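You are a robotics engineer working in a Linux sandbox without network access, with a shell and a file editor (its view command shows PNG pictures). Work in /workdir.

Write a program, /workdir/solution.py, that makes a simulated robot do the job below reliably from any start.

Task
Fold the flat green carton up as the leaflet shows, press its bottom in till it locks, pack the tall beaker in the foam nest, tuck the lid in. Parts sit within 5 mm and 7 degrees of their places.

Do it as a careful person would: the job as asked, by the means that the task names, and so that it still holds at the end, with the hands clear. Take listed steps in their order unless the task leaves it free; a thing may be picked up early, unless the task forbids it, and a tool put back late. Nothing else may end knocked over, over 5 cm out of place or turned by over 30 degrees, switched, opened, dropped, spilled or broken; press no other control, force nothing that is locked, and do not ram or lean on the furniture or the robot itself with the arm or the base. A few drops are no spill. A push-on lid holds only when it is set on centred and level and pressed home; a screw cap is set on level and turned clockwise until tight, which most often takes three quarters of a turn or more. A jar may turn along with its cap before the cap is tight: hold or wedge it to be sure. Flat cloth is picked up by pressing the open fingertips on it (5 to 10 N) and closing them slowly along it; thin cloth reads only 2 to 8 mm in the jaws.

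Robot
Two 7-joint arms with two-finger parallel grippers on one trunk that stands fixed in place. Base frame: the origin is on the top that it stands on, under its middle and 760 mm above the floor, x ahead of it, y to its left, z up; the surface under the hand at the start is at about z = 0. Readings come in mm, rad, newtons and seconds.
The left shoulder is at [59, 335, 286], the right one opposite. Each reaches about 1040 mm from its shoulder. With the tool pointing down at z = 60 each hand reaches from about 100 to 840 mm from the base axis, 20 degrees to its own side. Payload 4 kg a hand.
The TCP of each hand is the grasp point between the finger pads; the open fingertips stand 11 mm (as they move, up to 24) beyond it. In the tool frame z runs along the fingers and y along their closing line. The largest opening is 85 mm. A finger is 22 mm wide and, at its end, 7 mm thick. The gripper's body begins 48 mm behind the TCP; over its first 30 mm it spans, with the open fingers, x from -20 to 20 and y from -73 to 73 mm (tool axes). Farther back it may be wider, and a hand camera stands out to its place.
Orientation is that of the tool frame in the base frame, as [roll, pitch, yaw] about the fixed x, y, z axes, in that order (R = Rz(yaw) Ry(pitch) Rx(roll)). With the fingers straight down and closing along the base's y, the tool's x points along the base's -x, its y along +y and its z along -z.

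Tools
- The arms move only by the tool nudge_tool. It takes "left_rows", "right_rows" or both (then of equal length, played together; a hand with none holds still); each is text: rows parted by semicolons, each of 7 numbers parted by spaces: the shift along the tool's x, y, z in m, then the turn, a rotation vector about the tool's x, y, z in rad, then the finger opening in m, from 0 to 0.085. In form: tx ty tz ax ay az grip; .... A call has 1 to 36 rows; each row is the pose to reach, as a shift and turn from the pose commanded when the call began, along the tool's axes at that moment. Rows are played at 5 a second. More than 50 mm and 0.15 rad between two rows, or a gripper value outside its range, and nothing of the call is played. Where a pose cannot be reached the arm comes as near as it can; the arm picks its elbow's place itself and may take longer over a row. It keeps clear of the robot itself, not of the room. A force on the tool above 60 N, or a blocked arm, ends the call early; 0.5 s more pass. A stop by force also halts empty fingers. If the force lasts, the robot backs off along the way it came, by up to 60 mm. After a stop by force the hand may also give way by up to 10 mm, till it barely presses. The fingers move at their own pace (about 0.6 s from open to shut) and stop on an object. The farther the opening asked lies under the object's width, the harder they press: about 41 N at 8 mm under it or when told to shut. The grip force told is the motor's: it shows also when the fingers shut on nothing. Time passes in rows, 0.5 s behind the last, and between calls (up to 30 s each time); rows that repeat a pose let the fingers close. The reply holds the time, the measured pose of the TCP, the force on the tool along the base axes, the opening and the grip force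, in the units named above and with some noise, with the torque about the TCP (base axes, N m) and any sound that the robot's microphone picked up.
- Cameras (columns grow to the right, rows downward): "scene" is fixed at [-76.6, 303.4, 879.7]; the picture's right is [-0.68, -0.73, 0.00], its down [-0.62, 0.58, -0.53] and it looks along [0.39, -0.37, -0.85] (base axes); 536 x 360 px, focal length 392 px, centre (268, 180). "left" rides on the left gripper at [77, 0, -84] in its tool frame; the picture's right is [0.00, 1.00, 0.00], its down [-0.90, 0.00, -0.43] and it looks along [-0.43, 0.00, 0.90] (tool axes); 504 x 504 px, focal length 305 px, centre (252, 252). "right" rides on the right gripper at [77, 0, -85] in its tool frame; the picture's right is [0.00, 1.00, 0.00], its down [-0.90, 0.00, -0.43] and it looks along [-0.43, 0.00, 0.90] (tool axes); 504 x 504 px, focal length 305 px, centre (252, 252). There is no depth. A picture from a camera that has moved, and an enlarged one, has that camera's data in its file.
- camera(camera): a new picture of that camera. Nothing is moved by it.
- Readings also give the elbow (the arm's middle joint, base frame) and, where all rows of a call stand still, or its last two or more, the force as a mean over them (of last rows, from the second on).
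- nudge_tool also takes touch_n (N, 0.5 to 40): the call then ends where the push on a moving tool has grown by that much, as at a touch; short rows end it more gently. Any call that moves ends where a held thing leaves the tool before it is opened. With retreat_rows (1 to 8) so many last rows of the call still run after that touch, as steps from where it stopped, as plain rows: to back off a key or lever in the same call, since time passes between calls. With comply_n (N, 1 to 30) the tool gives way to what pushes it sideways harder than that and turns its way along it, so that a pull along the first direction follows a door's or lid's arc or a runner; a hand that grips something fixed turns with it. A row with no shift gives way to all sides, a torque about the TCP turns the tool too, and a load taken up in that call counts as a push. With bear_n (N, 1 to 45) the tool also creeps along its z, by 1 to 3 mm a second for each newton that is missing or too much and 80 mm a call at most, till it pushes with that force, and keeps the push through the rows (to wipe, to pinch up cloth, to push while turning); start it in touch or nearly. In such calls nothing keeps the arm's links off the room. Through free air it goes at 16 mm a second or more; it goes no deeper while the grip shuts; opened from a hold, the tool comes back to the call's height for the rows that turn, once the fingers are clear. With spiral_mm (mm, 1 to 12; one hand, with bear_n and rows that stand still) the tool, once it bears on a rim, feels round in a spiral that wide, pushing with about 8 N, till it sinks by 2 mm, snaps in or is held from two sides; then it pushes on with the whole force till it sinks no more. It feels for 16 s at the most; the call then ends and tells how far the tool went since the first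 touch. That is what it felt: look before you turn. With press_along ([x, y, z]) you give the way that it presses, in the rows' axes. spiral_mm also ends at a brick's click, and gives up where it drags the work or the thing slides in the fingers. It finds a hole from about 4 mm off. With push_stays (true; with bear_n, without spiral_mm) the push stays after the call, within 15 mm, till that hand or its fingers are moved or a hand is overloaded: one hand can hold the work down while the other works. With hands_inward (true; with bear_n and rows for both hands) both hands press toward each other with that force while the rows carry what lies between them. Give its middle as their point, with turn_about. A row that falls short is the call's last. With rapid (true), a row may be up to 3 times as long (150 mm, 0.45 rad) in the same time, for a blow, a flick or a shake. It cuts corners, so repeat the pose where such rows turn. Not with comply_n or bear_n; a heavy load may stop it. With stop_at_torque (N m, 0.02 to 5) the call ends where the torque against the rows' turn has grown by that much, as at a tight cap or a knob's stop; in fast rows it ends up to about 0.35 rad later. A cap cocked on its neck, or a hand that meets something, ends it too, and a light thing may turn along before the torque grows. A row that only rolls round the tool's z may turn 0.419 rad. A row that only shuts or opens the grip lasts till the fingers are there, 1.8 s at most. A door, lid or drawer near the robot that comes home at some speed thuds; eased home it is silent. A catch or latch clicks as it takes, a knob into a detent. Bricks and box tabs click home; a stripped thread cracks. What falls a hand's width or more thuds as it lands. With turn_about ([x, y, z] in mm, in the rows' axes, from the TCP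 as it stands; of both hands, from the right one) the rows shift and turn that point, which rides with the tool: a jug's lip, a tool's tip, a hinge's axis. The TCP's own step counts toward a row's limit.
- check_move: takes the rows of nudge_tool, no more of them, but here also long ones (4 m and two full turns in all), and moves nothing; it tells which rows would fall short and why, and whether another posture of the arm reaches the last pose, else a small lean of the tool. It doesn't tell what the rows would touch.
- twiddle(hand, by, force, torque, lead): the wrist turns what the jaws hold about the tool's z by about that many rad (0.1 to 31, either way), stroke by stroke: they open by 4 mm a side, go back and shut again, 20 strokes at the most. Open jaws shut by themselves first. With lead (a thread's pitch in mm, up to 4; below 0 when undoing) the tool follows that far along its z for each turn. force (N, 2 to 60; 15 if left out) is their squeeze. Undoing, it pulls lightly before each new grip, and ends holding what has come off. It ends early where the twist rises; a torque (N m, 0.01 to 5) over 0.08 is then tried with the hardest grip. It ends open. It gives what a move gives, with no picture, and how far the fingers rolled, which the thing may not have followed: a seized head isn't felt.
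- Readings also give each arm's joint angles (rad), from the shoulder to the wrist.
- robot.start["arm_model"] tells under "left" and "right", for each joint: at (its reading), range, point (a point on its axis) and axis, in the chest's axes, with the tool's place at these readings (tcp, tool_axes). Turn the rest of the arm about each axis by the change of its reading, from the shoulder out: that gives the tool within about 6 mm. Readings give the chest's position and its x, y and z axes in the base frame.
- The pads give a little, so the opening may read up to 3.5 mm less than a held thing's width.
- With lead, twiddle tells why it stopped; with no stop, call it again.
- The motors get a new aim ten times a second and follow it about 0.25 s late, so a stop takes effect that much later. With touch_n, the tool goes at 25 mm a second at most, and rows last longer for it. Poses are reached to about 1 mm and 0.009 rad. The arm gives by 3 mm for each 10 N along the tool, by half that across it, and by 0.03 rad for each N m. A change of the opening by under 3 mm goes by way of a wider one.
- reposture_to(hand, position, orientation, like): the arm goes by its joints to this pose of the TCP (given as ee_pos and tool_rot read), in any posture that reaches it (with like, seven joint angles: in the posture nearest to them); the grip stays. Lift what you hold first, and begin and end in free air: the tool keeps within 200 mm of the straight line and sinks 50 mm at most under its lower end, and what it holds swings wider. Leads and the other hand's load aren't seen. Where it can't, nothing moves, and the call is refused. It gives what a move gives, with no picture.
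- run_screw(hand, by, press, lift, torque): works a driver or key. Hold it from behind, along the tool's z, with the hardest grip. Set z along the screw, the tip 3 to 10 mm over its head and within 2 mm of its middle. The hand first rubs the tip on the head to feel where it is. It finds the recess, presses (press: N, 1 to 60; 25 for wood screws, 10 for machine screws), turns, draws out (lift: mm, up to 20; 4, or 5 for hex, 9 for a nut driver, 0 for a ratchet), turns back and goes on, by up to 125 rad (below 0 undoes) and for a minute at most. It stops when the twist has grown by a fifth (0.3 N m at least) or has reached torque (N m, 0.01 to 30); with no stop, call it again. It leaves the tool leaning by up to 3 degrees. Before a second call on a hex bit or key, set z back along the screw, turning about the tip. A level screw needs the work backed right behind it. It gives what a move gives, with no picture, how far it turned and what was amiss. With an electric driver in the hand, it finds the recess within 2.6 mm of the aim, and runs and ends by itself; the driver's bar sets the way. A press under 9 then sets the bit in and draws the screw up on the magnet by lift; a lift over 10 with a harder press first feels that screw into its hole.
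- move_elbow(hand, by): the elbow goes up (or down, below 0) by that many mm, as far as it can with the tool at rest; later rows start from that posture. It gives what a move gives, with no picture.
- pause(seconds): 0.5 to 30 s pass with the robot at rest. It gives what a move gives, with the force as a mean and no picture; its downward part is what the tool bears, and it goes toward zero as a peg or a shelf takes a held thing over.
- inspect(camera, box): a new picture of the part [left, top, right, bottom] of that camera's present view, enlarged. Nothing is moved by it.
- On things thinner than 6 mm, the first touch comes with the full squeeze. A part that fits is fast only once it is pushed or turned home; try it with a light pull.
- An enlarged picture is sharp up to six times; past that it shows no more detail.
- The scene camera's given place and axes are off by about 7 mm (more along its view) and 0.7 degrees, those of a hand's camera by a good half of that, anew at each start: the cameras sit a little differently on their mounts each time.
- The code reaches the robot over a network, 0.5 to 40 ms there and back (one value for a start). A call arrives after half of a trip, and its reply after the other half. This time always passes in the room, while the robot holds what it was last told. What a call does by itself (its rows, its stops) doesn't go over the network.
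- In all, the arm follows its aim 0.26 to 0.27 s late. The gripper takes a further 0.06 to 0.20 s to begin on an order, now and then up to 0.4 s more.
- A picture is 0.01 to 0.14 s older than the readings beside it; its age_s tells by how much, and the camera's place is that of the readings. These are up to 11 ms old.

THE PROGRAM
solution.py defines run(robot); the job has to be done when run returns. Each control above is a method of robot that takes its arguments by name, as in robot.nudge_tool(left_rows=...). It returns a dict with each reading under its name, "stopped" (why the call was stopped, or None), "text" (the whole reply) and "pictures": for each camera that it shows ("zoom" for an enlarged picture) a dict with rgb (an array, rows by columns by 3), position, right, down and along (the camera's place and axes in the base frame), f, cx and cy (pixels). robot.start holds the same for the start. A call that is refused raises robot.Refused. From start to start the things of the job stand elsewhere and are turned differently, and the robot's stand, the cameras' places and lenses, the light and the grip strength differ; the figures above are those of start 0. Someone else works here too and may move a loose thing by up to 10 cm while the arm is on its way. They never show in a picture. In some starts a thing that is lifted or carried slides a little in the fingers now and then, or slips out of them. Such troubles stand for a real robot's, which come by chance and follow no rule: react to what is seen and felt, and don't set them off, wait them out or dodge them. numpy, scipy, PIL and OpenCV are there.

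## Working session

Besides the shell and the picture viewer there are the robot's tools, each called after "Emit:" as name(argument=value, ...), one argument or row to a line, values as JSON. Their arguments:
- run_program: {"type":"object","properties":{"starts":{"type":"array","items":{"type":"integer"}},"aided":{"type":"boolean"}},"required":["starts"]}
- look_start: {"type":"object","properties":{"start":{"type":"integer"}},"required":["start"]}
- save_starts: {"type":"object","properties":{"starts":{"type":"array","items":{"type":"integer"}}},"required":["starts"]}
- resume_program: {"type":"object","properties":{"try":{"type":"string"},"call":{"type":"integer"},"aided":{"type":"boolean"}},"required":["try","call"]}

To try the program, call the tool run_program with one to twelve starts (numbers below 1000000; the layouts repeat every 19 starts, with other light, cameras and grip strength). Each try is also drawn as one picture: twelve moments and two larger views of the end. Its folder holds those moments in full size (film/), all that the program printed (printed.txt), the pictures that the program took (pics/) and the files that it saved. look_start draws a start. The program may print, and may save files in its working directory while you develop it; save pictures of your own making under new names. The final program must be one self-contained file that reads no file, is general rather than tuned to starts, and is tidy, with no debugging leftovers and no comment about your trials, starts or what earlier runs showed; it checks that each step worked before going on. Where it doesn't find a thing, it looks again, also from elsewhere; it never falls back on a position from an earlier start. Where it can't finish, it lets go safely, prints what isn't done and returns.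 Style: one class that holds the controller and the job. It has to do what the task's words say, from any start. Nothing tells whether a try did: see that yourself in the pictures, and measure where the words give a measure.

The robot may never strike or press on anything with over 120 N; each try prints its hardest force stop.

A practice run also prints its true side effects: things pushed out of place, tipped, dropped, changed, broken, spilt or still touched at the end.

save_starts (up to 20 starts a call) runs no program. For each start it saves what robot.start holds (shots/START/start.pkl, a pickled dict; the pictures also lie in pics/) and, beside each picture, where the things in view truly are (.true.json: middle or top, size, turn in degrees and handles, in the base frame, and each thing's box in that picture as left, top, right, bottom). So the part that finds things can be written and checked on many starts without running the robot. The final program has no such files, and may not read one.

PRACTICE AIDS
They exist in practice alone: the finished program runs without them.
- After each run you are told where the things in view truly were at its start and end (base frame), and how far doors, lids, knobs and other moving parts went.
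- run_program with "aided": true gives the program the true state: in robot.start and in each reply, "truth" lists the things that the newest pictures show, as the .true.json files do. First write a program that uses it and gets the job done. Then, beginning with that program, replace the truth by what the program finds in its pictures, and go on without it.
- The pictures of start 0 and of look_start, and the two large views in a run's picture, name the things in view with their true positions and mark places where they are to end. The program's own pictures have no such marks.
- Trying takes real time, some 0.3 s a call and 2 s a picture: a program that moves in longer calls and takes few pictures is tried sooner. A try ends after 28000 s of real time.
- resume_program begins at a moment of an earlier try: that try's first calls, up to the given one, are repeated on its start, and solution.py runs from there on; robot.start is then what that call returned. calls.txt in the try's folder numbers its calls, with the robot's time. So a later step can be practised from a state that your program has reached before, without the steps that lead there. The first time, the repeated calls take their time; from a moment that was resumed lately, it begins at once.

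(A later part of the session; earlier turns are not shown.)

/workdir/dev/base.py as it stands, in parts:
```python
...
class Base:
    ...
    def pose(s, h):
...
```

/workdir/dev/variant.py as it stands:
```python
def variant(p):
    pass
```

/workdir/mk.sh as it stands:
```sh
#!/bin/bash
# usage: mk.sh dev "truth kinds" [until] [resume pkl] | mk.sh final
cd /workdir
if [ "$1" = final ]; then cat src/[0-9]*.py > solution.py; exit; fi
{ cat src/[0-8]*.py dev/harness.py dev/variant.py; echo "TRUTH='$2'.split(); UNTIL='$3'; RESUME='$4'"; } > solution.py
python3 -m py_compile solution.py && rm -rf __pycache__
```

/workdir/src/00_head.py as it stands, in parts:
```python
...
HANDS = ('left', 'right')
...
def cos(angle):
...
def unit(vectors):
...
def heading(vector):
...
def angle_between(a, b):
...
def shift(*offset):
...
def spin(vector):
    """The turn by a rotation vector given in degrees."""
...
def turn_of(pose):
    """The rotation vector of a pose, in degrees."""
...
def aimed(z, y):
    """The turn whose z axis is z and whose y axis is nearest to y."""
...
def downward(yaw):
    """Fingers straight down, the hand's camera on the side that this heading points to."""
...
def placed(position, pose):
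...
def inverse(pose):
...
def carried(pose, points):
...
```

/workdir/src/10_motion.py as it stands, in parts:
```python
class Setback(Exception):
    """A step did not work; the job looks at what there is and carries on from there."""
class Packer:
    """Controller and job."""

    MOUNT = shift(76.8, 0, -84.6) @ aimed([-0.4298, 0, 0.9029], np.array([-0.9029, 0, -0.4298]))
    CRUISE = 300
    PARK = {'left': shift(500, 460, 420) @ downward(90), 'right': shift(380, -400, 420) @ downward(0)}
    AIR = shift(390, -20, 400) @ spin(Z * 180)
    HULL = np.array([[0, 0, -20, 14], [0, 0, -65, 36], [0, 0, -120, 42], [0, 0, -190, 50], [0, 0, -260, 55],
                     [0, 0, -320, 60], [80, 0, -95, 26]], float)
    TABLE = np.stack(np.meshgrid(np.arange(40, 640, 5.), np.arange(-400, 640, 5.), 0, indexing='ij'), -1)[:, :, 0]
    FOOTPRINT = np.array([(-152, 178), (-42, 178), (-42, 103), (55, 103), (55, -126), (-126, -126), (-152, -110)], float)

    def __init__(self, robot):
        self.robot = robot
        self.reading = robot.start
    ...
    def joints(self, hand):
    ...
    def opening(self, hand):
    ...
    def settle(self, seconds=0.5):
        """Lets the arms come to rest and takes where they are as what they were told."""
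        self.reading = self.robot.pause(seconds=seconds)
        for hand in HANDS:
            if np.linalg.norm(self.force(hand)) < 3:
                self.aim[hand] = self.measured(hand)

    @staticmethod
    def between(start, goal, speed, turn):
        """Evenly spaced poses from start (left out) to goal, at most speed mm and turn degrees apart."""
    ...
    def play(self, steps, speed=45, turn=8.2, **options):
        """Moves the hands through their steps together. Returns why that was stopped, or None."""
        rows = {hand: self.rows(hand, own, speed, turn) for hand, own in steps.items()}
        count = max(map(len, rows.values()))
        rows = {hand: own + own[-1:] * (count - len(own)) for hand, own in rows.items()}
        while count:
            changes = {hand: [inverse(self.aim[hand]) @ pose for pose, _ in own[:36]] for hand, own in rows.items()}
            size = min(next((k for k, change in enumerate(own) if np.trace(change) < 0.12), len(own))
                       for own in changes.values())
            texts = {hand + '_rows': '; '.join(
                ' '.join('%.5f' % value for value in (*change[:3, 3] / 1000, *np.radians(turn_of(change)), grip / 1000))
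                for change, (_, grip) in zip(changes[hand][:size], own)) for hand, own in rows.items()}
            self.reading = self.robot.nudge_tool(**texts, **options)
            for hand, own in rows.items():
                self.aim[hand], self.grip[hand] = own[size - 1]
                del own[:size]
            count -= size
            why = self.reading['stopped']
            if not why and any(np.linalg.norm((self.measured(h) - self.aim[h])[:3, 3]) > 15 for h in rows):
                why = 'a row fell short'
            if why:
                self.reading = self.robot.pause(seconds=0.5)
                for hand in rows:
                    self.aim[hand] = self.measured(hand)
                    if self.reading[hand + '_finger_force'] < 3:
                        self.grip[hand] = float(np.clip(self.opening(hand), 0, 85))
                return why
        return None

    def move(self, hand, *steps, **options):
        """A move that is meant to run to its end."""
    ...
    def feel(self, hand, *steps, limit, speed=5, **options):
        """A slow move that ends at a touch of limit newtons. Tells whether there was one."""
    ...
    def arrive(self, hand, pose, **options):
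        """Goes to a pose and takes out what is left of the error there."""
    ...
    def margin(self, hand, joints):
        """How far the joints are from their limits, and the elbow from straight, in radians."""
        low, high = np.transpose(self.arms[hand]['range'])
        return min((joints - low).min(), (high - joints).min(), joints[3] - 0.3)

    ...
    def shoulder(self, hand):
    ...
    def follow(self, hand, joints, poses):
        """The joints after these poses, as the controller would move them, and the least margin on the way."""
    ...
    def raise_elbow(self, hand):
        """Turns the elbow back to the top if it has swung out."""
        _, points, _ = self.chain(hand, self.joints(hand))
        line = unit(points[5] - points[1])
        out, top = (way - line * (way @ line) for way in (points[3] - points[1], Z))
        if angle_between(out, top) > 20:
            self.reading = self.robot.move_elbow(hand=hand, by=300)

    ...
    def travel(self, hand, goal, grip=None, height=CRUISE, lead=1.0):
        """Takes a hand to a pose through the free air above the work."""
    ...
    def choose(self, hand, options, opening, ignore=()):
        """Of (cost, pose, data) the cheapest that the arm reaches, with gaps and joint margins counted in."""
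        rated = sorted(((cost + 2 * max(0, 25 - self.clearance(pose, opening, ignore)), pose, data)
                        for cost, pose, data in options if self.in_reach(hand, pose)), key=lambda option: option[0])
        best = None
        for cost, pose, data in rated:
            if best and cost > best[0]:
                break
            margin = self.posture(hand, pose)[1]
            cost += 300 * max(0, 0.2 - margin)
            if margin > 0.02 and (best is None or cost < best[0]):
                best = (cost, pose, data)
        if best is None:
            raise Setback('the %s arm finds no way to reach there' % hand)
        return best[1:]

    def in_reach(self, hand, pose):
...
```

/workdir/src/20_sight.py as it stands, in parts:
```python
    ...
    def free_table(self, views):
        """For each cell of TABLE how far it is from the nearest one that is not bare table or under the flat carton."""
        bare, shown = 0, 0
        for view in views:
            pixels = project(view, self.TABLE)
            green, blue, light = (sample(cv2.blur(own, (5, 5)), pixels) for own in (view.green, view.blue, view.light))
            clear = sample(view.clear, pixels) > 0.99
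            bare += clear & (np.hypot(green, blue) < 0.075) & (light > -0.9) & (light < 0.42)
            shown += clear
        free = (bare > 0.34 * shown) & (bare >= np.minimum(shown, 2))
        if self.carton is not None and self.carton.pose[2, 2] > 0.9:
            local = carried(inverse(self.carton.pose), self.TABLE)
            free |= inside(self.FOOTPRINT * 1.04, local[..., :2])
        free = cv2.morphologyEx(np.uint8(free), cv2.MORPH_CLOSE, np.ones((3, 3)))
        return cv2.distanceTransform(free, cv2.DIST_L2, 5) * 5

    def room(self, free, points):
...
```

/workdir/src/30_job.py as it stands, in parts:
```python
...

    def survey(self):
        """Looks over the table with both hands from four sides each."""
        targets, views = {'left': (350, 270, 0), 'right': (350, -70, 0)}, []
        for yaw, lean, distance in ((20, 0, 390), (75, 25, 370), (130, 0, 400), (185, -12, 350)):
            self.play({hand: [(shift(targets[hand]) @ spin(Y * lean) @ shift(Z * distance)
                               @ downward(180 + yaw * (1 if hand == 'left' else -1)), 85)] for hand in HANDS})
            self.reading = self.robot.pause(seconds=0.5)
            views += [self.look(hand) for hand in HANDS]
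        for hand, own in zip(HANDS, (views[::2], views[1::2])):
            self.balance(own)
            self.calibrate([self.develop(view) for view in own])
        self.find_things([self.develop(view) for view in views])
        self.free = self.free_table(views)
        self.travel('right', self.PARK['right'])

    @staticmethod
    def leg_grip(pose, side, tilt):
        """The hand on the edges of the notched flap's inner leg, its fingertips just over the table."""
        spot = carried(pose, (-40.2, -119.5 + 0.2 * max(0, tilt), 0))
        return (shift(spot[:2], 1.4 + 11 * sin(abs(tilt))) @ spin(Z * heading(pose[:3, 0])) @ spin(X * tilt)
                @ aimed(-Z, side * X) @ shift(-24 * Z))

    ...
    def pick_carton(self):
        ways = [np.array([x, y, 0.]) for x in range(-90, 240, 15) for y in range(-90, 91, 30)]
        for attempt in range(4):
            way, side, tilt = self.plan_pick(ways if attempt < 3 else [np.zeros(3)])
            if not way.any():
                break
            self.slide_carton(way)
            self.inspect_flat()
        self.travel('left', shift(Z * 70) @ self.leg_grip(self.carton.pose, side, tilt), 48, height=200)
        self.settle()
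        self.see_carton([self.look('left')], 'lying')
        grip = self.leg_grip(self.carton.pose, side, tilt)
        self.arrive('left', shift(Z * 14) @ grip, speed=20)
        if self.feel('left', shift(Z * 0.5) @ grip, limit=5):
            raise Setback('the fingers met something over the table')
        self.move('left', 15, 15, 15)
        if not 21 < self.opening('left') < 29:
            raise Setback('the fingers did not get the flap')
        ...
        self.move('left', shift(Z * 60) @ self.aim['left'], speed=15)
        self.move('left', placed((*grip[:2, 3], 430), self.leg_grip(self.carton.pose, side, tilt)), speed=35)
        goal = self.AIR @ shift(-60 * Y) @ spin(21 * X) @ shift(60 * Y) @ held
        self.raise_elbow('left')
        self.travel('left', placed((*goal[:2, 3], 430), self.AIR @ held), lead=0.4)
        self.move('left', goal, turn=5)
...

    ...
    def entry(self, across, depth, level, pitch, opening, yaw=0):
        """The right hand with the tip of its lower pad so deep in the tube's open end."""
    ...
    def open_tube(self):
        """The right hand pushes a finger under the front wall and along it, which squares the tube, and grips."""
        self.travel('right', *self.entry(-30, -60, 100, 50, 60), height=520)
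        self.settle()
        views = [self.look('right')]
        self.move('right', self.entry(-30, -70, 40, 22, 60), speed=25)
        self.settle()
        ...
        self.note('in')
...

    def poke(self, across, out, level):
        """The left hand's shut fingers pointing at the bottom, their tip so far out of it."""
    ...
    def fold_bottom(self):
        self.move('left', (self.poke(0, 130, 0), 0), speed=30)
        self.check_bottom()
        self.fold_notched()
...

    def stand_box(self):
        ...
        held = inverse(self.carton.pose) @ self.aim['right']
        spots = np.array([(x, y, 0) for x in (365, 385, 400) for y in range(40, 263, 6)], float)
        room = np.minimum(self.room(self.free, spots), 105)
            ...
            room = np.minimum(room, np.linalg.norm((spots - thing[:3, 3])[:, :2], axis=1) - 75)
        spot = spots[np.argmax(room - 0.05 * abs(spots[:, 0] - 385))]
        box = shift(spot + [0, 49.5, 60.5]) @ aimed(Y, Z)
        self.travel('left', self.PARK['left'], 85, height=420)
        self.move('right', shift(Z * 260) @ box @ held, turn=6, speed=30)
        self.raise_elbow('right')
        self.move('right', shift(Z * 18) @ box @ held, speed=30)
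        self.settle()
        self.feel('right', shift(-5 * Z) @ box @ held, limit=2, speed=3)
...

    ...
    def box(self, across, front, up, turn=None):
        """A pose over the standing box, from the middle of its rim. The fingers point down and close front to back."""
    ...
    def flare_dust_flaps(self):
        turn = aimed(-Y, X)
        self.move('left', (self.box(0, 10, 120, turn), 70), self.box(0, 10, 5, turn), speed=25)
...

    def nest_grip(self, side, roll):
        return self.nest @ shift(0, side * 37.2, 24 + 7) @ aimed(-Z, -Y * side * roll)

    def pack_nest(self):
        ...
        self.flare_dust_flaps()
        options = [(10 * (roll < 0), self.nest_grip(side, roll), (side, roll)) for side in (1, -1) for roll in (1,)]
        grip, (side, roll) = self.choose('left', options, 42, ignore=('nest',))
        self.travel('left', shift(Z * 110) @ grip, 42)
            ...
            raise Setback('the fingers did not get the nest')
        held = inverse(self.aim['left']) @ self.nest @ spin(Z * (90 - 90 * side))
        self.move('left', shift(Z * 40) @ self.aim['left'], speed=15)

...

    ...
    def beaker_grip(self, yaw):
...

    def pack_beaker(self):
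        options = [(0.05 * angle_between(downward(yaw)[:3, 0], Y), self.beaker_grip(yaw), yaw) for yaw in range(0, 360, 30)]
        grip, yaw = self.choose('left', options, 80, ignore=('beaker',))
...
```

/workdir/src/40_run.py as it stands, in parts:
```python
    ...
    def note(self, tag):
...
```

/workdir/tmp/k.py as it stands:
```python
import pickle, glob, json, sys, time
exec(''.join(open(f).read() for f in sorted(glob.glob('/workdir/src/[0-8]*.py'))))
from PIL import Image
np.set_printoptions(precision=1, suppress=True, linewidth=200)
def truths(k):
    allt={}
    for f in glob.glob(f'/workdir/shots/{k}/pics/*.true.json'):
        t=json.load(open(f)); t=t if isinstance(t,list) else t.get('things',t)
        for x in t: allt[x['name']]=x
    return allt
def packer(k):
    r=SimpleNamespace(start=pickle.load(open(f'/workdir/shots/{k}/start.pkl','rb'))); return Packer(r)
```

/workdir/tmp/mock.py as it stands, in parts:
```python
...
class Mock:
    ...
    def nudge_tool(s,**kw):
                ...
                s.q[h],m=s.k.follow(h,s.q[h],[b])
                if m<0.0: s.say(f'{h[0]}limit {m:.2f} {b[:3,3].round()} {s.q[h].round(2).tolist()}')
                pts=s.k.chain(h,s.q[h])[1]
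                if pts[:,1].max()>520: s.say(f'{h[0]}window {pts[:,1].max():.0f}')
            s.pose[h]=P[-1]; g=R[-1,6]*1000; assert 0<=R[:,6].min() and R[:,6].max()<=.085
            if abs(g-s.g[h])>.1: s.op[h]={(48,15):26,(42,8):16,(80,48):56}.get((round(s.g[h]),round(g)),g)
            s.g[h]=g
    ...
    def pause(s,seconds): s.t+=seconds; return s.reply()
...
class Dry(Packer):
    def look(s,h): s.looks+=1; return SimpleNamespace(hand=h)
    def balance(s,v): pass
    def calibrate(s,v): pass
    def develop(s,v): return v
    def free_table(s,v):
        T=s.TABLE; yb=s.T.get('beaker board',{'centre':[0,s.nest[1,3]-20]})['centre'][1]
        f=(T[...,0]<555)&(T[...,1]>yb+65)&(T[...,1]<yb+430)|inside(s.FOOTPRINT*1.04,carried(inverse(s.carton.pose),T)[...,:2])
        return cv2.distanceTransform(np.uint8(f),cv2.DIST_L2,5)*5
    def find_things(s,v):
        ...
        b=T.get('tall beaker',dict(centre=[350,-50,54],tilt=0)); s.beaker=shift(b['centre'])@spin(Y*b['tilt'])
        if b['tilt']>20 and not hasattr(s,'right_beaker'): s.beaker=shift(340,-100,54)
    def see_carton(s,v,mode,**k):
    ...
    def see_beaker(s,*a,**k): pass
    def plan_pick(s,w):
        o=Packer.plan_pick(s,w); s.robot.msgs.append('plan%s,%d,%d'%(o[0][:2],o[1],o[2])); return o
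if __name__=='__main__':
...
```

```bash
cd /workdir && cat > tmp/ed.py <<'EOF'
def sub(name, *pairs):
    f='/workdir/src/'+name; s=open(f).read()
    for a,b in zip(pairs[::2],pairs[1::2]):
        assert a in s, (name,a[:60])
        s=s.replace(a,b)
    open(f,'w').write(s)
def method(name, title, text):
    import re
    f='/workdir/src/'+name; s=open(f).read()
    m=re.search(r'(    @staticmethod\n)?    def %s\(.*?(?=\n    def |\n    @|\n    # ---|\Z)'%title, s, re.S); assert m, title
    open(f,'w').write(s[:m.start()]+text.strip('\n')+'\n'+s[m.end():])
EOF
python3 - <<'EOF'
exec(open('/workdir/tmp/ed.py').read())
sub('10_motion.py',"PARK = {'left': shift(500, 460, 420) @ downward(90), 'right': shift(380, -400, 420) @ downward(0)}\n    AIR = shift(390, -20, 400) @ spin(Z * 180)",
 "PARK = {'left': shift(480, 420, 400) @ downward(20), 'right': shift(380, -400, 400) @ downward(-20)}\n    AIR = shift(418, -45, 415) @ spin(Z * 175)",
 "return min((joints - low).min(), (high - joints).min(), joints[3] - 0.3)","return min((np.minimum(joints - low, high - joints) * [1, 1, 1, 1, 1, 1, 0.5]).min(), joints[3] - 0.3)")
method('10_motion.py','route','''
    def lifted(self, hand, pose, height):
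        """A pose raised to a height, or as near to that as the arm's length allows."""
        wrist = carried(pose, -309 * Z) - self.shoulder(hand)
        spare = np.sqrt(max(0, 670 ** 2 - wrist[:2] @ wrist[:2])) - wrist[2]
        return shift(Z * max(0, min(height - pose[2, 3], spare))) @ pose

    def route(self, hand, goal, height, lead):
        """Poses up to a height, across and down to the goal, rolling the way that the wrist can go.

        All but the roll is done within the first part of the way across that lead tells."""
        start = self.aim[hand]
        first, last = self.lifted(hand, start, height), self.lifted(hand, goal, height)
        way, change = (last - first)[:3, 3], inverse(first) @ last
        swing = unit(np.cross(Z, change[:3, 2])) * angle_between(Z, change[:3, 2])
        roll = turn_of(spin(-swing) @ change)[2]
        rise = self.between(start, first, 44, 8) if first[2, 3] > start[2, 3] else []
        descent = self.between(last, goal, 35, 8) if last[2, 3] > goal[2, 3] else []
        best = (0.01, None)
        for twist in sorted((roll - 360, roll, roll + 360), key=abs):
            count = int(max(np.linalg.norm(way) / 44 / lead, np.hypot(twist, np.linalg.norm(swing) / lead) / 7.5)) + 1
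            poses = rise + [shift(way * min(1, part / lead)) @ first @ spin(swing * min(1, part / lead))
                            @ spin(Z * twist * part) for part in np.arange(1, count + 1) / count] + descent
            best = max(best, (self.follow(hand, self.joints(hand), poses)[1], poses), key=lambda route: route[0])
            if best[0] > 0.06:
                break
        return best[1], first, last
''')
sub('30_job.py',
"((20, 0, 390), (75, 25, 370), (130, 0, 400), (185, -12, 350))","((25, 0, 385), (70, 20, 350), (115, 0, 400), (160, -10, 350))",
"""            self.reading = self.robot.pause(seconds=0.5)
            views +=""","""            for hand in HANDS:
                self.raise_elbow(hand)
            self.reading = self.robot.pause(seconds=0.5)
            views +=""",
"placed((*grip[:2, 3], 430), self.leg_grip(self.carton.pose, side, tilt)), speed=35)","self.lifted('left', grip, 415), speed=35)",
"placed((*goal[:2, 3], 430), self.AIR @ held), lead=0.4)","placed((390, 110, 420), self.AIR @ held), lead=0.4)",
"self.entry(-30, -60, 100, 50, 60), height=520)","self.entry(-30, -75, 100, 22, 70), height=480)",
"self.entry(-30, -70, 40, 22, 60)","self.entry(-30, -70, 30, 18, 70)",
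"turn = aimed(-Y, X)","turn = aimed(-Y, -X)",
"spot = spots[np.argmax(room - 0.05 * abs(spots[:, 0] - 385))]","spot = spots[np.argmax(room - 0.05 * abs(spots - [385, 210, 0]).sum(1))]",
"""        self.travel('left', self.PARK['left'], 85, height=420)
        self.move('right', shift(Z * 260) @ box @ held, turn=6, speed=30)
        self.raise_elbow('right')
        self.move('right', shift(Z * 18) @ box @ held, speed=30)
""","""        self.travel('left', shift(Y * (spot[1] - 200)) @ self.PARK['left'], 85, height=400)
        self.travel('right', placed((350, 20, 390), box @ held), lead=0.35)
        self.travel('right', shift(Z * 18) @ box @ held, height=330)
""",
"""        return self.nest @ shift(0, side * 37.2, 24 + 7) @ aimed(-Z, -Y * side * roll)
""","""        return self.nest @ shift(0, side * 37.2, 8) @ spin(Y * lean) @ aimed(-Z, -Y * side * roll) @ shift(-23 * Z)
""","def nest_grip(self, side, roll):","def nest_grip(self, side, roll, lean):",
"""        options = [(10 * (roll < 0), self.nest_grip(side, roll), (side, roll)) for side in (1, -1) for roll in (1,)]
        grip, (side, roll) = self.choose(""","""        options = [(abs(way[2]) * 2, self.nest_grip(*way), way)
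                   for way in itertools.product((1, -1), (1,), (0, -10, 10, -20, 20, -30, 30))]
        grip, way = self.choose(""","self.nest_grip(side, roll)","self.nest_grip(*way)","90 - 90 * side","90 - 90 * way[0]",
"""    def pack_beaker(self):
""",'''    def tipped_grip(self, slant, roll):
        """Across the tipped beaker, the tool so many degrees from its axis."""
        axis = self.beaker[:3, 2]
        across = unit(np.cross(axis, Z + 1e-3 * X))
        return (shift(carried(self.beaker, 10 * Z)) @ spin(across * slant) @ aimed(-axis, across * roll)
                @ shift(-10 * Z))

    def stand_beaker(self):
        """Takes a beaker that is tipped, or too far off for the left hand, and stands it on a free spot."""
        hand = HANDS[int(self.beaker[1, 3] < -20)]
        self.travel(HANDS[hand == 'left'], self.PARK[HANDS[hand == 'left']], 85)
        options = [(abs(slant - 45) + 15 * (roll < 0), self.tipped_grip(slant, roll), (slant, roll))
                   for slant in (30, 40, 50, 60) for roll in (1, -1)]
        grip, way = self.choose(hand, options, 85, ignore=('beaker',))
        self.travel(hand, grip @ shift(-110 * Z), 85)
        self.settle()
        self.see_beaker([self.look(hand)])
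        grip = self.tipped_grip(*way)
        self.arrive(hand, grip @ shift(-55 * Z), speed=20)
        if self.feel(hand, grip, limit=5):
            raise Setback('a finger met something beside the beaker')
        self.move(hand, 48, 48, 48)
        if not 53 < self.opening(hand) < 60:
            raise Setback('the fingers did not get the beaker')
        self.note('tipped beaker')
        held = inverse(self.beaker) @ self.aim[hand]
        self.move(hand, shift(Z * 20) @ self.aim[hand] @ shift(-20 * Z), speed=10)
        spots = self.TABLE[30:76:3, 30:140:3].reshape(-1, 3)
        room = np.minimum(self.room(self.free, spots), np.linalg.norm((spots - self.box(0, 0, 0)[:3, 3])[:, :2], axis=1) - 130)
        costs = -2 * np.minimum(room, 50) + 0.05 * np.linalg.norm(spots - [300, 0, 0], axis=1)
        options = [(costs[k], shift(spots[k] + 54 * Z) @ spin(Z * yaw) @ held, None)
                   for k in np.argsort(costs)[:40] for yaw in range(0, 360, 30)
                   if self.in_reach('left', shift(spots[k] + 100 * Z) @ downward(0))]
        place, _ = self.choose(hand, options, 85, ignore=('beaker',))
        self.travel(hand, shift(Z * 25) @ place, height=260)
        self.settle()
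        self.feel(hand, shift(-16 * Z) @ place, limit=3, speed=3)
        self.beaker = self.aim[hand] @ inverse(held)
        self.note('stood beaker')
        self.move(hand, 85, 85, 85)
        self.move(hand, self.aim[hand] @ shift(-75 * Z), speed=20)
        self.settle()
        self.see_beaker([self.look(hand)])
        if hand == 'right':
            self.travel(hand, self.PARK[hand])

    def pack_beaker(self):
        if self.beaker[2, 2] < cos(8) or not self.in_reach('left', shift(Z * 150) @ self.beaker_grip(0)):
            self.stand_beaker()
''')
sub('20_sight.py',"""        bare, shown = 0, 0
""","""        bare, board, shown = 0, 0, 0
""","""            shown += clear
        free = (bare > 0.34 * shown) & (bare >= np.minimum(shown, 2))
""","""            board += clear & (abs(green + 0.05) < 0.1) & (blue < -0.22) & (light > 0)
            shown += clear
        bare, board = ((votes > 0.34 * shown) & (votes >= np.minimum(shown, 2)) for votes in (bare, board))
""","free |= inside","bare |= inside","""        free = cv2.morphologyEx(np.uint8(free), cv2.MORPH_CLOSE, np.ones((3, 3)))
        return cv2.distanceTransform(free, cv2.DIST_L2, 5) * 5
""","""        return 5 * sum(cv2.distanceTransform(cv2.morphologyEx(np.uint8(cells), cv2.MORPH_CLOSE, np.ones((3, 3))),
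                                             cv2.DIST_L2, 5) for cells in (bare, board))
""")
s=open('/workdir/tmp/mock.py').read()
s=s.replace("(80,48):56}","(80,48):56,(85,48):56 if s.step=='pack_beaker' else 48}").replace("not hasattr(s,'right_beaker')","False").replace("if pts[:,1].max()>520:","if pts[:,1].max()>520+s.dy:").replace("s.n=0;","s.n=0; s.dy=max(0,truths(k).get('foam nest',{'centre':[0,0]})['centre'][1]+60);")
s=s.replace("{b[:3,3].round()} {s.q[h].round(2).tolist()}","{b[:3,3].round()} q{np.argmax(abs(s.q[h])/[3.05,2.2,3.05,2.53,3.05,2.04,3.05])+1}").replace("s.robot.msgs.append('plan%s,%d,%d'%(o[0][:2],o[1],o[2]))","s.robot.msgs.append('%d,%d,%d,%d'%(*o[0][:2],o[1],o[2]))").replace("(f=","(f=").replace("f=(T[...,0]<555)&(T[...,1]>yb+65)","f=(T[...,0]<555)&(T[...,1]>yb+65)")
open('/workdir/tmp/mock.py','w').write(s)
EOF
python3 tmp/mock.py 2>&1 | cut -c1-330
```

```text
0 265 151 26 0,0,1,-8 | pick_carton:llimit -0.00 [369.  25. 317.] q7
1 293 160 27 survey:llimit -0.07 [395. 387. 352.] q7 | 45,-30,1,-22 | pick_carton:llimit -1.68 [289. 270. 345.] q7 | pick_carton:lREPOSTURE [293. 286. 200.] | 0,0,1,-22 | open_tube:rREPOSTURE [ 436. -184.  554.]
2 285 156 26 0,0,1,-8 | pick_carton:lREPOSTURE [407.  72. 200.] | open_tube:rREPOSTURE [ 436. -184.  554.]
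3 325 175 28 survey:llimit -0.01 [299. 270. 354.] q3 | 0,0,1,0 | pick_carton:llimit -0.06 [289. 270. 345.] q3 | pick_carton:lREPOSTURE [385.  57. 200.] | open_tube:rREPOSTURE [ 436. -184.  554.]
4 312 172 28 0,0,1,-22 | pack_beaker:rREPOSTURE [355.  -4. 260.] | pack_beaker:rlimit -0.01 [355.  -4. 136.] q7
5 294 160 27 survey:llimit -0.09 [381. 384. 362.] q7 | 195,-60,1,-8 | pick_carton:llimit -1.64 [289. 270. 345.] q7 | pick_carton:lREPOSTURE [259. 234. 200.] | 0,0,1,-8 | open_tube:rREPOSTURE [ 436. -184.  554.]
6 289 156 26 survey:llimit -0.04 [404. 379. 344.] q7 | 0,0,1,-22 | pick_carton:llimit -1.61 [289. 270. 345.] q7 | pick_carton:lREPOSTURE [236. 319. 200.] | open_tube:rREPOSTURE [ 436. -184.  554.]
7 297 163 27 survey:llimit -0.08 [380. 372. 336.] q7 | 45,-30,1,-22 | pick_carton:llimit -1.69 [289. 270. 345.] q7 | pick_carton:lREPOSTURE [301. 284. 200.] | 0,0,1,-22 | open_tube:rREPOSTURE [ 436. -184.  554.] | stand_box:rlimit -0.01 [362. 300. 181.] q6
8 315 166 27 survey:llimit -0.07 [381. 372. 326.] q7 | -60,0,1,0 | pick_carton:llimit -1.60 [289. 270. 345.] q7 | pick_carton:lREPOSTURE [413. 408. 200.] | 0,0,1,0 | open_tube:rREPOSTURE [ 436. -184.  554.] | stand_box:rlimit -0.06 [360. 312. 152.] q6 | stand_box:rREPOSTURE [ 380. -400.  400.]
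9 299 160 26 0,0,1,0 | pick_carton:lREPOSTURE [390. 110. 420.] | open_tube:rREPOSTURE [ 436. -184.  554.]
10 302 164 27 195,-30,1,-8 | 0,0,1,-8 | pick_carton:lREPOSTURE [305. 206. 200.] | open_tube:rREPOSTURE [ 436. -184.  554.]
11 293 158 26 survey:llimit -0.09 [368. 369. 340.] q7 | 0,0,1,0 | pick_carton:llimit -1.61 [289. 270. 345.] q7 | pick_carton:lREPOSTURE [374. 349. 200.] | open_tube:rREPOSTURE [ 436. -184.  554.]
12 258 150 26 0,0,1,0
13 287 156 26 survey:llimit -0.04 [404. 321. 361.] q7 | 0,0,1,-15 | pick_carton:llimit -1.49 [289. 270. 345.] q7 | pick_carton:lREPOSTURE [241. 132. 200.] | open_tube:rREPOSTURE [ 436. -184.  554.]
14 302 159 26 survey:llimit -0.09 [384. 379. 351.] q7 | 0,0,1,0 | pick_carton:llimit -1.68 [289. 270. 345.] q7 | pick_carton:lREPOSTURE [366. 281. 200.] | open_tube:rREPOSTURE [ 436. -184.  554.] | stand_box:rlimit -0.05 [360. 312. 152.] q6 | stand_box:rREPOSTURE [ 380. -400.  400.]
15 303 160 26 survey:llimit -0.12 [410. 313. 342.] q7 | 0,0,1,15 | pick_carton:llimit -1.61 [289. 270. 345.] q7 | pick_carton:lREPOSTURE [324. 374. 200.] | open_tube:rREPOSTURE [ 436. -184.  554.] | fold_bottom:lwindow 556 | stand_box:lwindow 595 | pack_nest:llimit -0.21 [238. -30. 153.] q7 | pack_nest:lREPOSTURE [385. 290. 330.
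16 276 155 26 survey:llimit -0.01 [299. 270. 354.] q3 | 0,0,1,0 | pick_carton:llimit -0.06 [289. 270. 345.] q3 | pick_carton:lREPOSTURE [267.  70. 200.]
17 347 173 27 survey:llimit -0.04 [400. 380. 351.] q7 | 45,0,1,-8 | pick_carton:llimit -1.64 [289. 270. 345.] q7 | pick_carton:lREPOSTURE [352. 408. 200.] | 0,0,1,-8 | open_tube:rREPOSTURE [ 436. -184.  554.] | stand_box:rlimit -0.05 [360. 312. 152.] q6 | stand_box:rREPOSTURE [ 380. -400.  400.] | pack_beaker:llimit -0.11 [319. 
18 321 178 29 -75,-60,1,0 | 0,0,1,0
```

```bash
cd /workdir && python3 - <<'EOF'
exec(open('/workdir/tmp/ed.py').read())
sub('10_motion.py',"[1, 1, 1, 1, 1, 1, 0.5]","[1, 1, 1, 2.5, 1, 2, 0.5]","cost += 300 * max(0, 0.2 - margin)","cost += 500 * max(0, 0.22 - margin)")
method('30_job.py','survey','''
    def survey(self):
        """Looks over the table with both hands from four sides each."""
        targets, views = {'left': (360, 270, 0), 'right': (350, -80, 0)}, []
        outward = {'left': 1, 'right': -1}
        wound = {hand: -outward[hand] * np.sign(self.joints(hand)[6]) for hand in HANDS}
        for yaw, ahead, aside, distance in ((115, 0, 0, 385), (70, 18, 0, 340), (25, 0, 0, 400), (-20, 0, 15, 350)):
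            self.play({hand: [(shift(targets[hand]) @ spin([-aside * outward[hand], ahead, 0]) @ shift(Z * distance)
                               @ downward(heading(targets[hand] - self.shoulder(hand)) + yaw * wound[hand]), 85)]
                       for hand in HANDS})
            for hand in HANDS:
                self.raise_elbow(hand)
            self.reading = self.robot.pause(seconds=0.5)
            views += [self.look(hand) for hand in HANDS]
        for hand, own in zip(HANDS, (views[::2], views[1::2])):
            self.balance(own)
            self.calibrate([self.develop(view) for view in own])
        self.find_things([self.develop(view) for view in views])
        self.free = self.free_table(views)
        self.travel('right', self.PARK['right'])
''')
sub('30_job.py',"self.entry(-30, -75, 100, 22, 70), height=480)","self.entry(-30, -85, 90, 16, 70), height=480)",
"self.entry(-30, -70, 30, 18, 70)","self.entry(-30, -70, 25, 16, 70)",
"for x in (365, 385, 400) for y in range(40, 263, 6)","for x in (350, 365, 385, 400) for y in range(40, 290, 6)",
"""        spot = spots[np.argmax(room - 0.05 * abs(spots - [385, 210, 0]).sum(1))]
        box = shift(spot + [0, 49.5, 60.5]) @ aimed(Y, Z)
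""","""        options = [(0.05 * abs(spot - [385, 210, 0]).sum() - gap, shift(spot + [0, 49.5, 80]) @ aimed(Y, Z) @ held, spot)
                   for spot, gap in zip(spots, room)]
        spot = self.choose('right', options, 0)[1]
        box = shift(spot + [0, 49.5, 60.5]) @ aimed(Y, Z)
""")
EOF
python3 tmp/mock.py 2>&1 | cut -c1-260
```

```text
0 267 151 26 0,0,1,-15
1 285 159 27 45,-30,1,-22 | 0,0,1,-22 | open_tube:rREPOSTURE [ 435. -198.  543.] | crease_tuck:lwindow 621
2 265 152 26 0,0,1,-8 | crease_tuck:lwindow 540
3 306 171 28 0,0,1,-8 | fold_bottom:lwindow 530 | stand_box:lwindow 542
4 311 171 28 0,0,1,-22 | fold_bottom:lwindow 526 | stand_box:lwindow 538 | pack_beaker:rREPOSTURE [325.  11. 260.] | pack_beaker:rlimit -0.06 [325.  11. 136.] q7
5 282 157 27 195,-30,1,-8 | 0,0,1,-8 | open_tube:rREPOSTURE [ 435. -198.  543.]
6 271 151 26 0,0,1,-22 | open_tube:rREPOSTURE [ 435. -198.  543.]
7 287 161 27 30,-30,1,-22 | 0,0,1,-22 | open_tube:rREPOSTURE [ 435. -198.  543.] | stand_box:rlimit -0.01 [362. 299. 181.] q6
8 302 163 27 -60,0,1,0 | 0,0,1,0 | open_tube:rREPOSTURE [ 435. -198.  543.] | stand_box:rlimit -0.00 [325. 323. 152.] q6
9 278 156 26 0,0,1,0
10 288 161 27 165,-30,1,-8 | pick_carton:lREPOSTURE [152. 124. 200.] | 0,0,1,-8
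11 280 154 26 0,0,1,0 | open_tube:rREPOSTURE [ 435. -198.  543.]
12 259 150 26 0,0,1,0
13 273 153 26 0,0,1,-8 | open_tube:rREPOSTURE [ 435. -198.  543.]
14 279 153 26 0,0,1,0 | open_tube:rREPOSTURE [ 435. -198.  543.] | stand_box:rlimit -0.08 [326. 323. 166.] q6
15 265 151 26 0,0,1,15 | open_tube:rREPOSTURE [ 435. -198.  543.]
16 275 155 26 0,0,1,0 | fold_bottom:lwindow 543 | stand_box:lwindow 582 | pack_nest:llimit -0.01 [ 164. -111.  292.] q7
17 294 161 27 15,0,1,-8 | 0,0,1,-8 | open_tube:rREPOSTURE [ 435. -198.  543.] | stand_box:rlimit -0.08 [326. 323. 166.] q6
18 318 176 29 -75,-60,1,0 | 0,0,1,0
```

```bash
cd /workdir && python3 - <<'EOF'
exec(open('/workdir/tmp/ed.py').read())
sub('10_motion.py',"angle_between(out, top) > 20","angle_between(out, top) > 12","best = (0.01, None)","best = (-0.03, None)")
sub('30_job.py',"""        self.move('left', (self.poke(0, 130, 0), 0), speed=30)
""","""        self.travel('left', self.poke(0, 130, 0), 0)
""")
EOF
python3 tmp/mock.py 1 4 16 2>&1 | cut -c1-260;  ./mk.sh dev "things carton nest beaker" ""
```

```text
1 285 159 27 45,-30,1,-22 | 0,0,1,-22 | open_tube:rREPOSTURE [ 435. -198.  543.]
4 322 176 28 0,0,1,-22 | pack_beaker:rREPOSTURE [325.  11. 260.] | pack_beaker:rlimit -0.06 [325.  11. 136.] q7
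16 268 154 26 0,0,1,0 | pack_nest:llimit -0.01 [ 164. -111.  300.] q7
```

Emit:
run_program(
  starts=[0,4,5],
  aided=true,
)

```text
start 0: the program ran to its end; ended at 313 s after 183 calls; force stops 0; side effects: none; picture: runs/032_start0/film.png
truly, at the start (base frame, mm): green beaker carton middle [248.0, 69.0, 0.0], turned 44.0 degrees; foam nest middle [198.0, -94.0, 32.0], turned -68.0 degrees; tall beaker middle [344.0, -71.0, 54.0], turned -138.0 degrees; tuck flap middle [557.0, 163.0, 235.0], turned to 63.0 degrees (shut 90.0, open 0.0); front wall middle [561.0, 163.0, 178.0], turned to 89.9 degrees (shut 0.0, open 90.0); lid middle [610.0, 163.0, 242.0], turned to 87.2 degrees (shut 90.0, open -15.0); other side wall middle [611.0, 217.0, 180.0], turned to 89.9 degrees (shut 0.0, open 90.0); tuck flap middle [563.0, 167.0, 111.0], turned to 58.0 degrees (shut 90.0, open 0.0); notched bottom flap middle [591.0, 163.0, 122.0], turned to 89.9 degrees (shut 90.0, open 0.0); tuck flap middle [570.0, 285.0, 133.0], turned to 86.0 degrees (shut 90.0, open 0.0); second dust flap middle [613.0, 81.0, 242.0], turned to 80.0 degrees (shut 90.0, open 0.0); other side wall middle [616.0, 101.0, 179.0], turned to 89.9 degrees (shut 0.0, open 90.0); first dust flap middle [614.0, -106.0, 242.0], turned to 80.0 degrees (shut 90.0, open 0.0); tuck flap middle [572.0, -71.0, 270.0], turned to 78.0 degrees (shut 90.0, open 0.0); tuck flap middle [570.0, 46.0, 267.0], turned to 87.0 degrees (shut 90.0, open 0.0); lid middle [617.0, 167.0, 120.0], turned to 90.1 degrees (shut 90.0, open -15.0)
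truly, at the end (base frame, mm): foam nest middle [396.0, 217.0, 27.0], turned -1.0 degrees; tall beaker middle [397.0, 215.0, 61.0], turned -168.0 degrees; green beaker carton tuck flap middle [395.0, 251.0, 187.0], turned to 42.0 degrees (shut 90.0, open 0.0); green beaker carton lid middle [395.0, 206.0, 153.0], turned to 46.8 degrees (shut 90.0, open 0.0); green beaker carton first dust flap middle [357.0, 223.0, 129.0], turned to 58.6 degrees (shut 90.0, open 0.0); green beaker carton second dust flap middle [431.0, 221.0, 129.0], turned to 60.5 degrees (shut 90.0, open 0.0); tuck flap middle [557.0, 163.0, 235.0], turned to 63.0 degrees (shut 90.0, open 0.0); front wall middle [561.0, 163.0, 178.0], turned to 89.9 degrees (shut 0.0, open 90.0); lid middle [610.0, 163.0, 242.0], turned to 87.2 degrees (shut 90.0, open -15.0); tuck flap middle [570.0, 285.0, 133.0], turned to 86.0 degrees (shut 90.0, open 0.0); other side wall middle [611.0, 217.0, 180.0], turned to 89.9 degrees (shut 0.0, open 90.0); green beaker carton front wall middle [394.0, 269.0, 58.0], turned to 89.0 degrees (shut 90.0, open 4.0); green beaker carton side wall middle [340.0, 220.0, 59.0], turned to 89.0 degrees (shut 90.0, open 4.0); green beaker carton other side wall middle [449.0, 218.0, 59.0], turned to 89.0 degrees (shut 90.0, open 4.0); tuck flap middle [570.0, 46.0, 267.0], turned to 87.0 degrees (shut 90.0, open 0.0); tuck flap middle [563.0, 167.0, 111.0], turned to 58.0 degrees (shut 90.0, open 0.0)
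truly, parts that move: tuck flap turns from 90 (shut) to 0 (open) degrees: 63 at the start, 63 to 63 on the way, 63 at the end; front wall turns from 0 (shut) to 90 (open) degrees: 89.9 at the start, 89.9 to 90 on the way, 89.9 at the end; lid turns from 90 (shut) to -15 (open) degrees: 87.2 at the start, 87.2 to 87.2 on the way, 87.2 at the end; other side wall turns from 0 (shut) to 90 (open) degrees: 89.9 at the start, 89.9 to 89.9 on the way, 89.9 at the end; tuck flap turns from 90 (shut) to 0 (open) degrees: 58 at the start, 58 to 58 on the way, 58 at the end; notched bottom flap turns from 90 (shut) to 0 (open) degrees: 89.9 at the start, 89.8 to 89.9 on the way, 89.9 at the end; tuck flap turns from 90 (shut) to 0 (open) degrees: 86 at the start, 86 to 86 on the way, 86 at the end; second dust flap turns from 90 (shut) to 0 (open) degrees: 80 at the start, 80 to 89.9 on the way, 80 at the end

start 4: the program ran to its end; ended at 157 s after 89 calls; force stops 0; side effects: none; picture: runs/032_start4/film.png
truly, at the start (base frame, mm): green beaker carton middle [346.0, 154.0, 0.0], turned -166.0 degrees; foam nest middle [189.0, -110.0, 32.0], turned 139.0 degrees; tall beaker middle [320.0, -261.0, 29.0], turned 2.0 degrees; tuck flap middle [572.0, -71.0, 270.0], turned to 78.0 degrees (shut 90.0, open 0.0); tuck flap middle [557.0, 163.0, 235.0], turned to 63.0 degrees (shut 90.0, open 0.0); front wall middle [568.0, -71.0, 178.0], turned to 90.0 degrees (shut 0.0, open 90.0); first dust flap middle [614.0, -106.0, 242.0], turned to 80.0 degrees (shut 90.0, open 0.0); lid middle [622.0, -72.0, 259.0], turned to 67.0 degrees (shut 90.0, open -15.0); second dust flap middle [616.0, -37.0, 242.0], turned to 80.0 degrees (shut 90.0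, open 0.0); side wall middle [617.0, -126.0, 179.0], turned to 90.0 degrees (shut 0.0, open 90.0); front wall middle [561.0, 163.0, 178.0], turned to 89.9 degrees (shut 0.0, open 90.0); lid middle [610.0, 163.0, 242.0], turned to 87.2 degrees (shut 90.0, open -15.0); tuck flap middle [562.0, -65.0, 111.0], turned to 58.0 degrees (shut 90.0, open 0.0); tuck flap middle [570.0, 46.0, 267.0], turned to 87.0 degrees (shut 90.0, open 0.0); notched bottom flap middle [598.0, -71.0, 123.0], turned to 89.8 degrees (shut 90.0, open 0.0); other side wall middle [619.0, -17.0, 179.0], turned to 90.0 degrees (shut 0.0, open 90.0)
truly, at the end (base frame, mm): green beaker carton middle [385.0, 107.0, 60.0], turned 177.0 degrees; foam nest middle [189.0, -110.0, 32.0], turned 139.0 degrees; tall beaker middle [320.0, -261.0, 29.0], turned 2.0 degrees; green beaker carton second dust flap middle [442.0, 156.0, 139.0], turned to -1.2 degrees (shut 90.0, open 0.0); green beaker carton tuck flap middle [385.0, 106.0, 228.0], turned to -0.0 degrees (shut 90.0, open 0.0); green beaker carton lid middle [385.0, 106.0, 169.0], turned to -0.0 degrees (shut 90.0, open 0.0); green beaker carton first dust flap middle [331.0, 162.0, 139.0], turned to -6.2 degrees (shut 90.0, open 0.0); green beaker carton front wall middle [389.0, 206.0, 58.0], turned to 88.9 degrees (shut 90.0, open 4.0); front wall middle [562.0, 161.0, 178.0], turned to 89.9 degrees (shut 0.0, open 90.0); green beaker carton other side wall middle [442.0, 153.0, 59.0], turned to 88.9 degrees (shut 90.0, open 4.0); green beaker carton side wall middle [333.0, 159.0, 59.0], turned to 88.9 degrees (shut 90.0, open 4.0); tuck flap middle [563.0, 167.0, 111.0], turned to 58.0 degrees (shut 90.0, open 0.0); green beaker carton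 notched bottom flap middle [387.0, 177.0, 9.0], turned to 101.9 degrees (shut 90.0, open 0.0); lid middle [611.0, 161.0, 241.0], turned to 88.2 degrees (shut 90.0, open -15.0); green beaker carton second hooked bottom flap middle [421.0, 138.0, 2.0], turned to 89.8 degrees (shut 90.0, open 0.0); front wall middle [567.0, 167.0, 58.0], turned to 90.0 degrees (shut 0.0, open 90.0)
truly, parts that move: tuck flap turns from 90 (shut) to 0 (open) degrees: 78 at the start, 78 to 78 on the way, 78 at the end; tuck flap turns from 90 (shut) to 0 (open) degrees: 63 at the start, 63 to 63 on the way, 63 at the end; front wall turns from 0 (shut) to 90 (open) degrees: 90 at the start, 90 to 90 on the way, 90 at the end; first dust flap turns from 90 (shut) to 0 (open) degrees: 80 at the start, 80 to 88.8 on the way, 88.8 at the end; lid turns from 90 (shut) to -15 (open) degrees: 67 at the start, 67 to 67 on the way, 67 at the end; second dust flap turns from 90 (shut) to 0 (open) degrees: 80 at the start, 80 to 80 on the way, 80 at the end; side wall turns from 0 (shut) to 90 (open) degrees: 90 at the start, 90 to 90 on the way, 90 at the end; front wall turns from 0 (shut) to 90 (open) degrees: 89.9 at the start, 89.9 to 89.9 on the way, 89.9 at the end
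stand_box Setback('the right hand was stopped: a row fell short')

start 5: the program ran to its end; ended at 172 s after 98 calls; force stops 0; side effects: carton was pushed out of place; beaker carton lid is still touched; picture: runs/032_start5/film.png
truly, at the start (base frame, mm): green beaker carton middle [228.0, 299.0, 0.0], turned -160.0 degrees; foam nest middle [166.0, -10.0, 31.0], turned 175.0 degrees; tall beaker middle [323.0, 46.0, 54.0], turned -111.0 degrees; tuck flap middle [572.0, 79.0, 270.0], turned to 78.0 degrees (shut 90.0, open 0.0); tuck flap middle [569.0, 551.0, 141.0], turned to 87.0 degrees (shut 90.0, open 0.0); front wall middle [568.0, 79.0, 178.0], turned to 90.0 degrees (shut 0.0, open 90.0); first dust flap middle [615.0, 44.0, 242.0], turned to 80.0 degrees (shut 90.0, open 0.0); lid middle [622.0, 78.0, 259.0], turned to 67.0 degrees (shut 90.0, open -15.0); tuck flap middle [570.0, 196.0, 267.0], turned to 87.0 degrees (shut 90.0, open 0.0); second dust flap middle [616.0, 113.0, 242.0], turned to 80.0 degrees (shut 90.0, open 0.0); lid middle [618.0, 549.0, 135.0], turned to 72.0 degrees (shut 90.0, open -15.0); second dust flap middle [614.0, 584.0, 121.0], turned to 82.0 degrees (shut 90.0, open 0.0); tuck flap middle [570.0, 435.0, 133.0], turned to 86.0 degrees (shut 90.0, open 0.0); first dust flap middle [611.0, 515.0, 121.0], turned to 82.0 degrees (shut 90.0, open 0.0); first dust flap middle [613.0, 161.0, 242.0], turned to 80.0 degrees (shut 90.0, open 0.0); tuck flap middle [562.0, 85.0, 111.0], turned to 58.0 degrees (shut 90.0, open 0.0)
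truly, at the end (base frame, mm): green beaker carton middle [365.0, 171.0, 104.0], turned 173.0 degrees; foam nest middle [166.0, -10.0, 31.0], turned 175.0 degrees; tall beaker middle [323.0, 46.0, 54.0], turned -111.0 degrees; green beaker carton first dust flap middle [314.0, 247.0, 168.0], turned to -15.1 degrees (shut 90.0, open 0.0); green beaker carton lid middle [368.0, 194.0, 211.0], turned to -1.8 degrees (shut 90.0, open 0.0); green beaker carton second dust flap middle [428.0, 233.0, 169.0], turned to -1.2 degrees (shut 90.0, open 0.0); green beaker carton tuck flap middle [370.0, 206.0, 268.0], turned to -0.0 degrees (shut 90.0, open 0.0); green beaker carton side wall middle [316.0, 225.0, 92.0], turned to 89.1 degrees (shut 90.0, open 4.0); green beaker carton front wall middle [376.0, 266.0, 80.0], turned to 89.1 degrees (shut 90.0, open 4.0); green beaker carton other side wall middle [425.0, 212.0, 92.0], turned to 89.1 degrees (shut 90.0, open 4.0); green beaker carton notched bottom flap middle [371.0, 226.0, 15.0], turned to 54.9 degrees (shut 90.0, open 0.0); green beaker carton first hooked bottom flap middle [324.0, 192.0, 24.0], turned to 34.6 degrees (shut 90.0, open 0.0); green beaker carton bottom tongue flap middle [366.0, 175.0, 27.0], turned to 55.5 degrees (shut 90.0, open 0.0); green beaker carton second hooked bottom flap middle [433.0, 178.0, 25.0], turned to -38.4 degrees (shut 90.0, open 0.0); white foam pad middle [726.0, 451.0, 336.0], turned -90.0 degrees; front wall middle [595.0, 182.0, 180.0], turned to 89.9 degrees (shut 0.0, open 90.0)
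truly, parts that move: tuck flap turns from 90 (shut) to 0 (open) degrees: 78 at the start, 78 to 78 on the way, 78 at the end; tuck flap turns from 90 (shut) to 0 (open) degrees: 87 at the start, 87 to 87 on the way, 87 at the end; front wall turns from 0 (shut) to 90 (open) degrees: 90 at the start, 89.9 to 90 on the way, 89.9 at the end; first dust flap turns from 90 (shut) to 0 (open) degrees: 80 at the start, 80 to 80 on the way, 80 at the end; lid turns from 90 (shut) to -15 (open) degrees: 67 at the start, 67 to 67 on the way, 67 at the end; tuck flap turns from 90 (shut) to 0 (open) degrees: 87 at the start, 87 to 87 on the way, 87 at the end; second dust flap turns from 90 (shut) to 0 (open) degrees: 80 at the start, 80 to 80 on the way, 80 at the end; lid turns from 90 (shut) to -15 (open) degrees: 72 at the start, 72 to 72 on the way, 72 at the end
stand_box Setback('the right hand was stopped: a row fell short')
```

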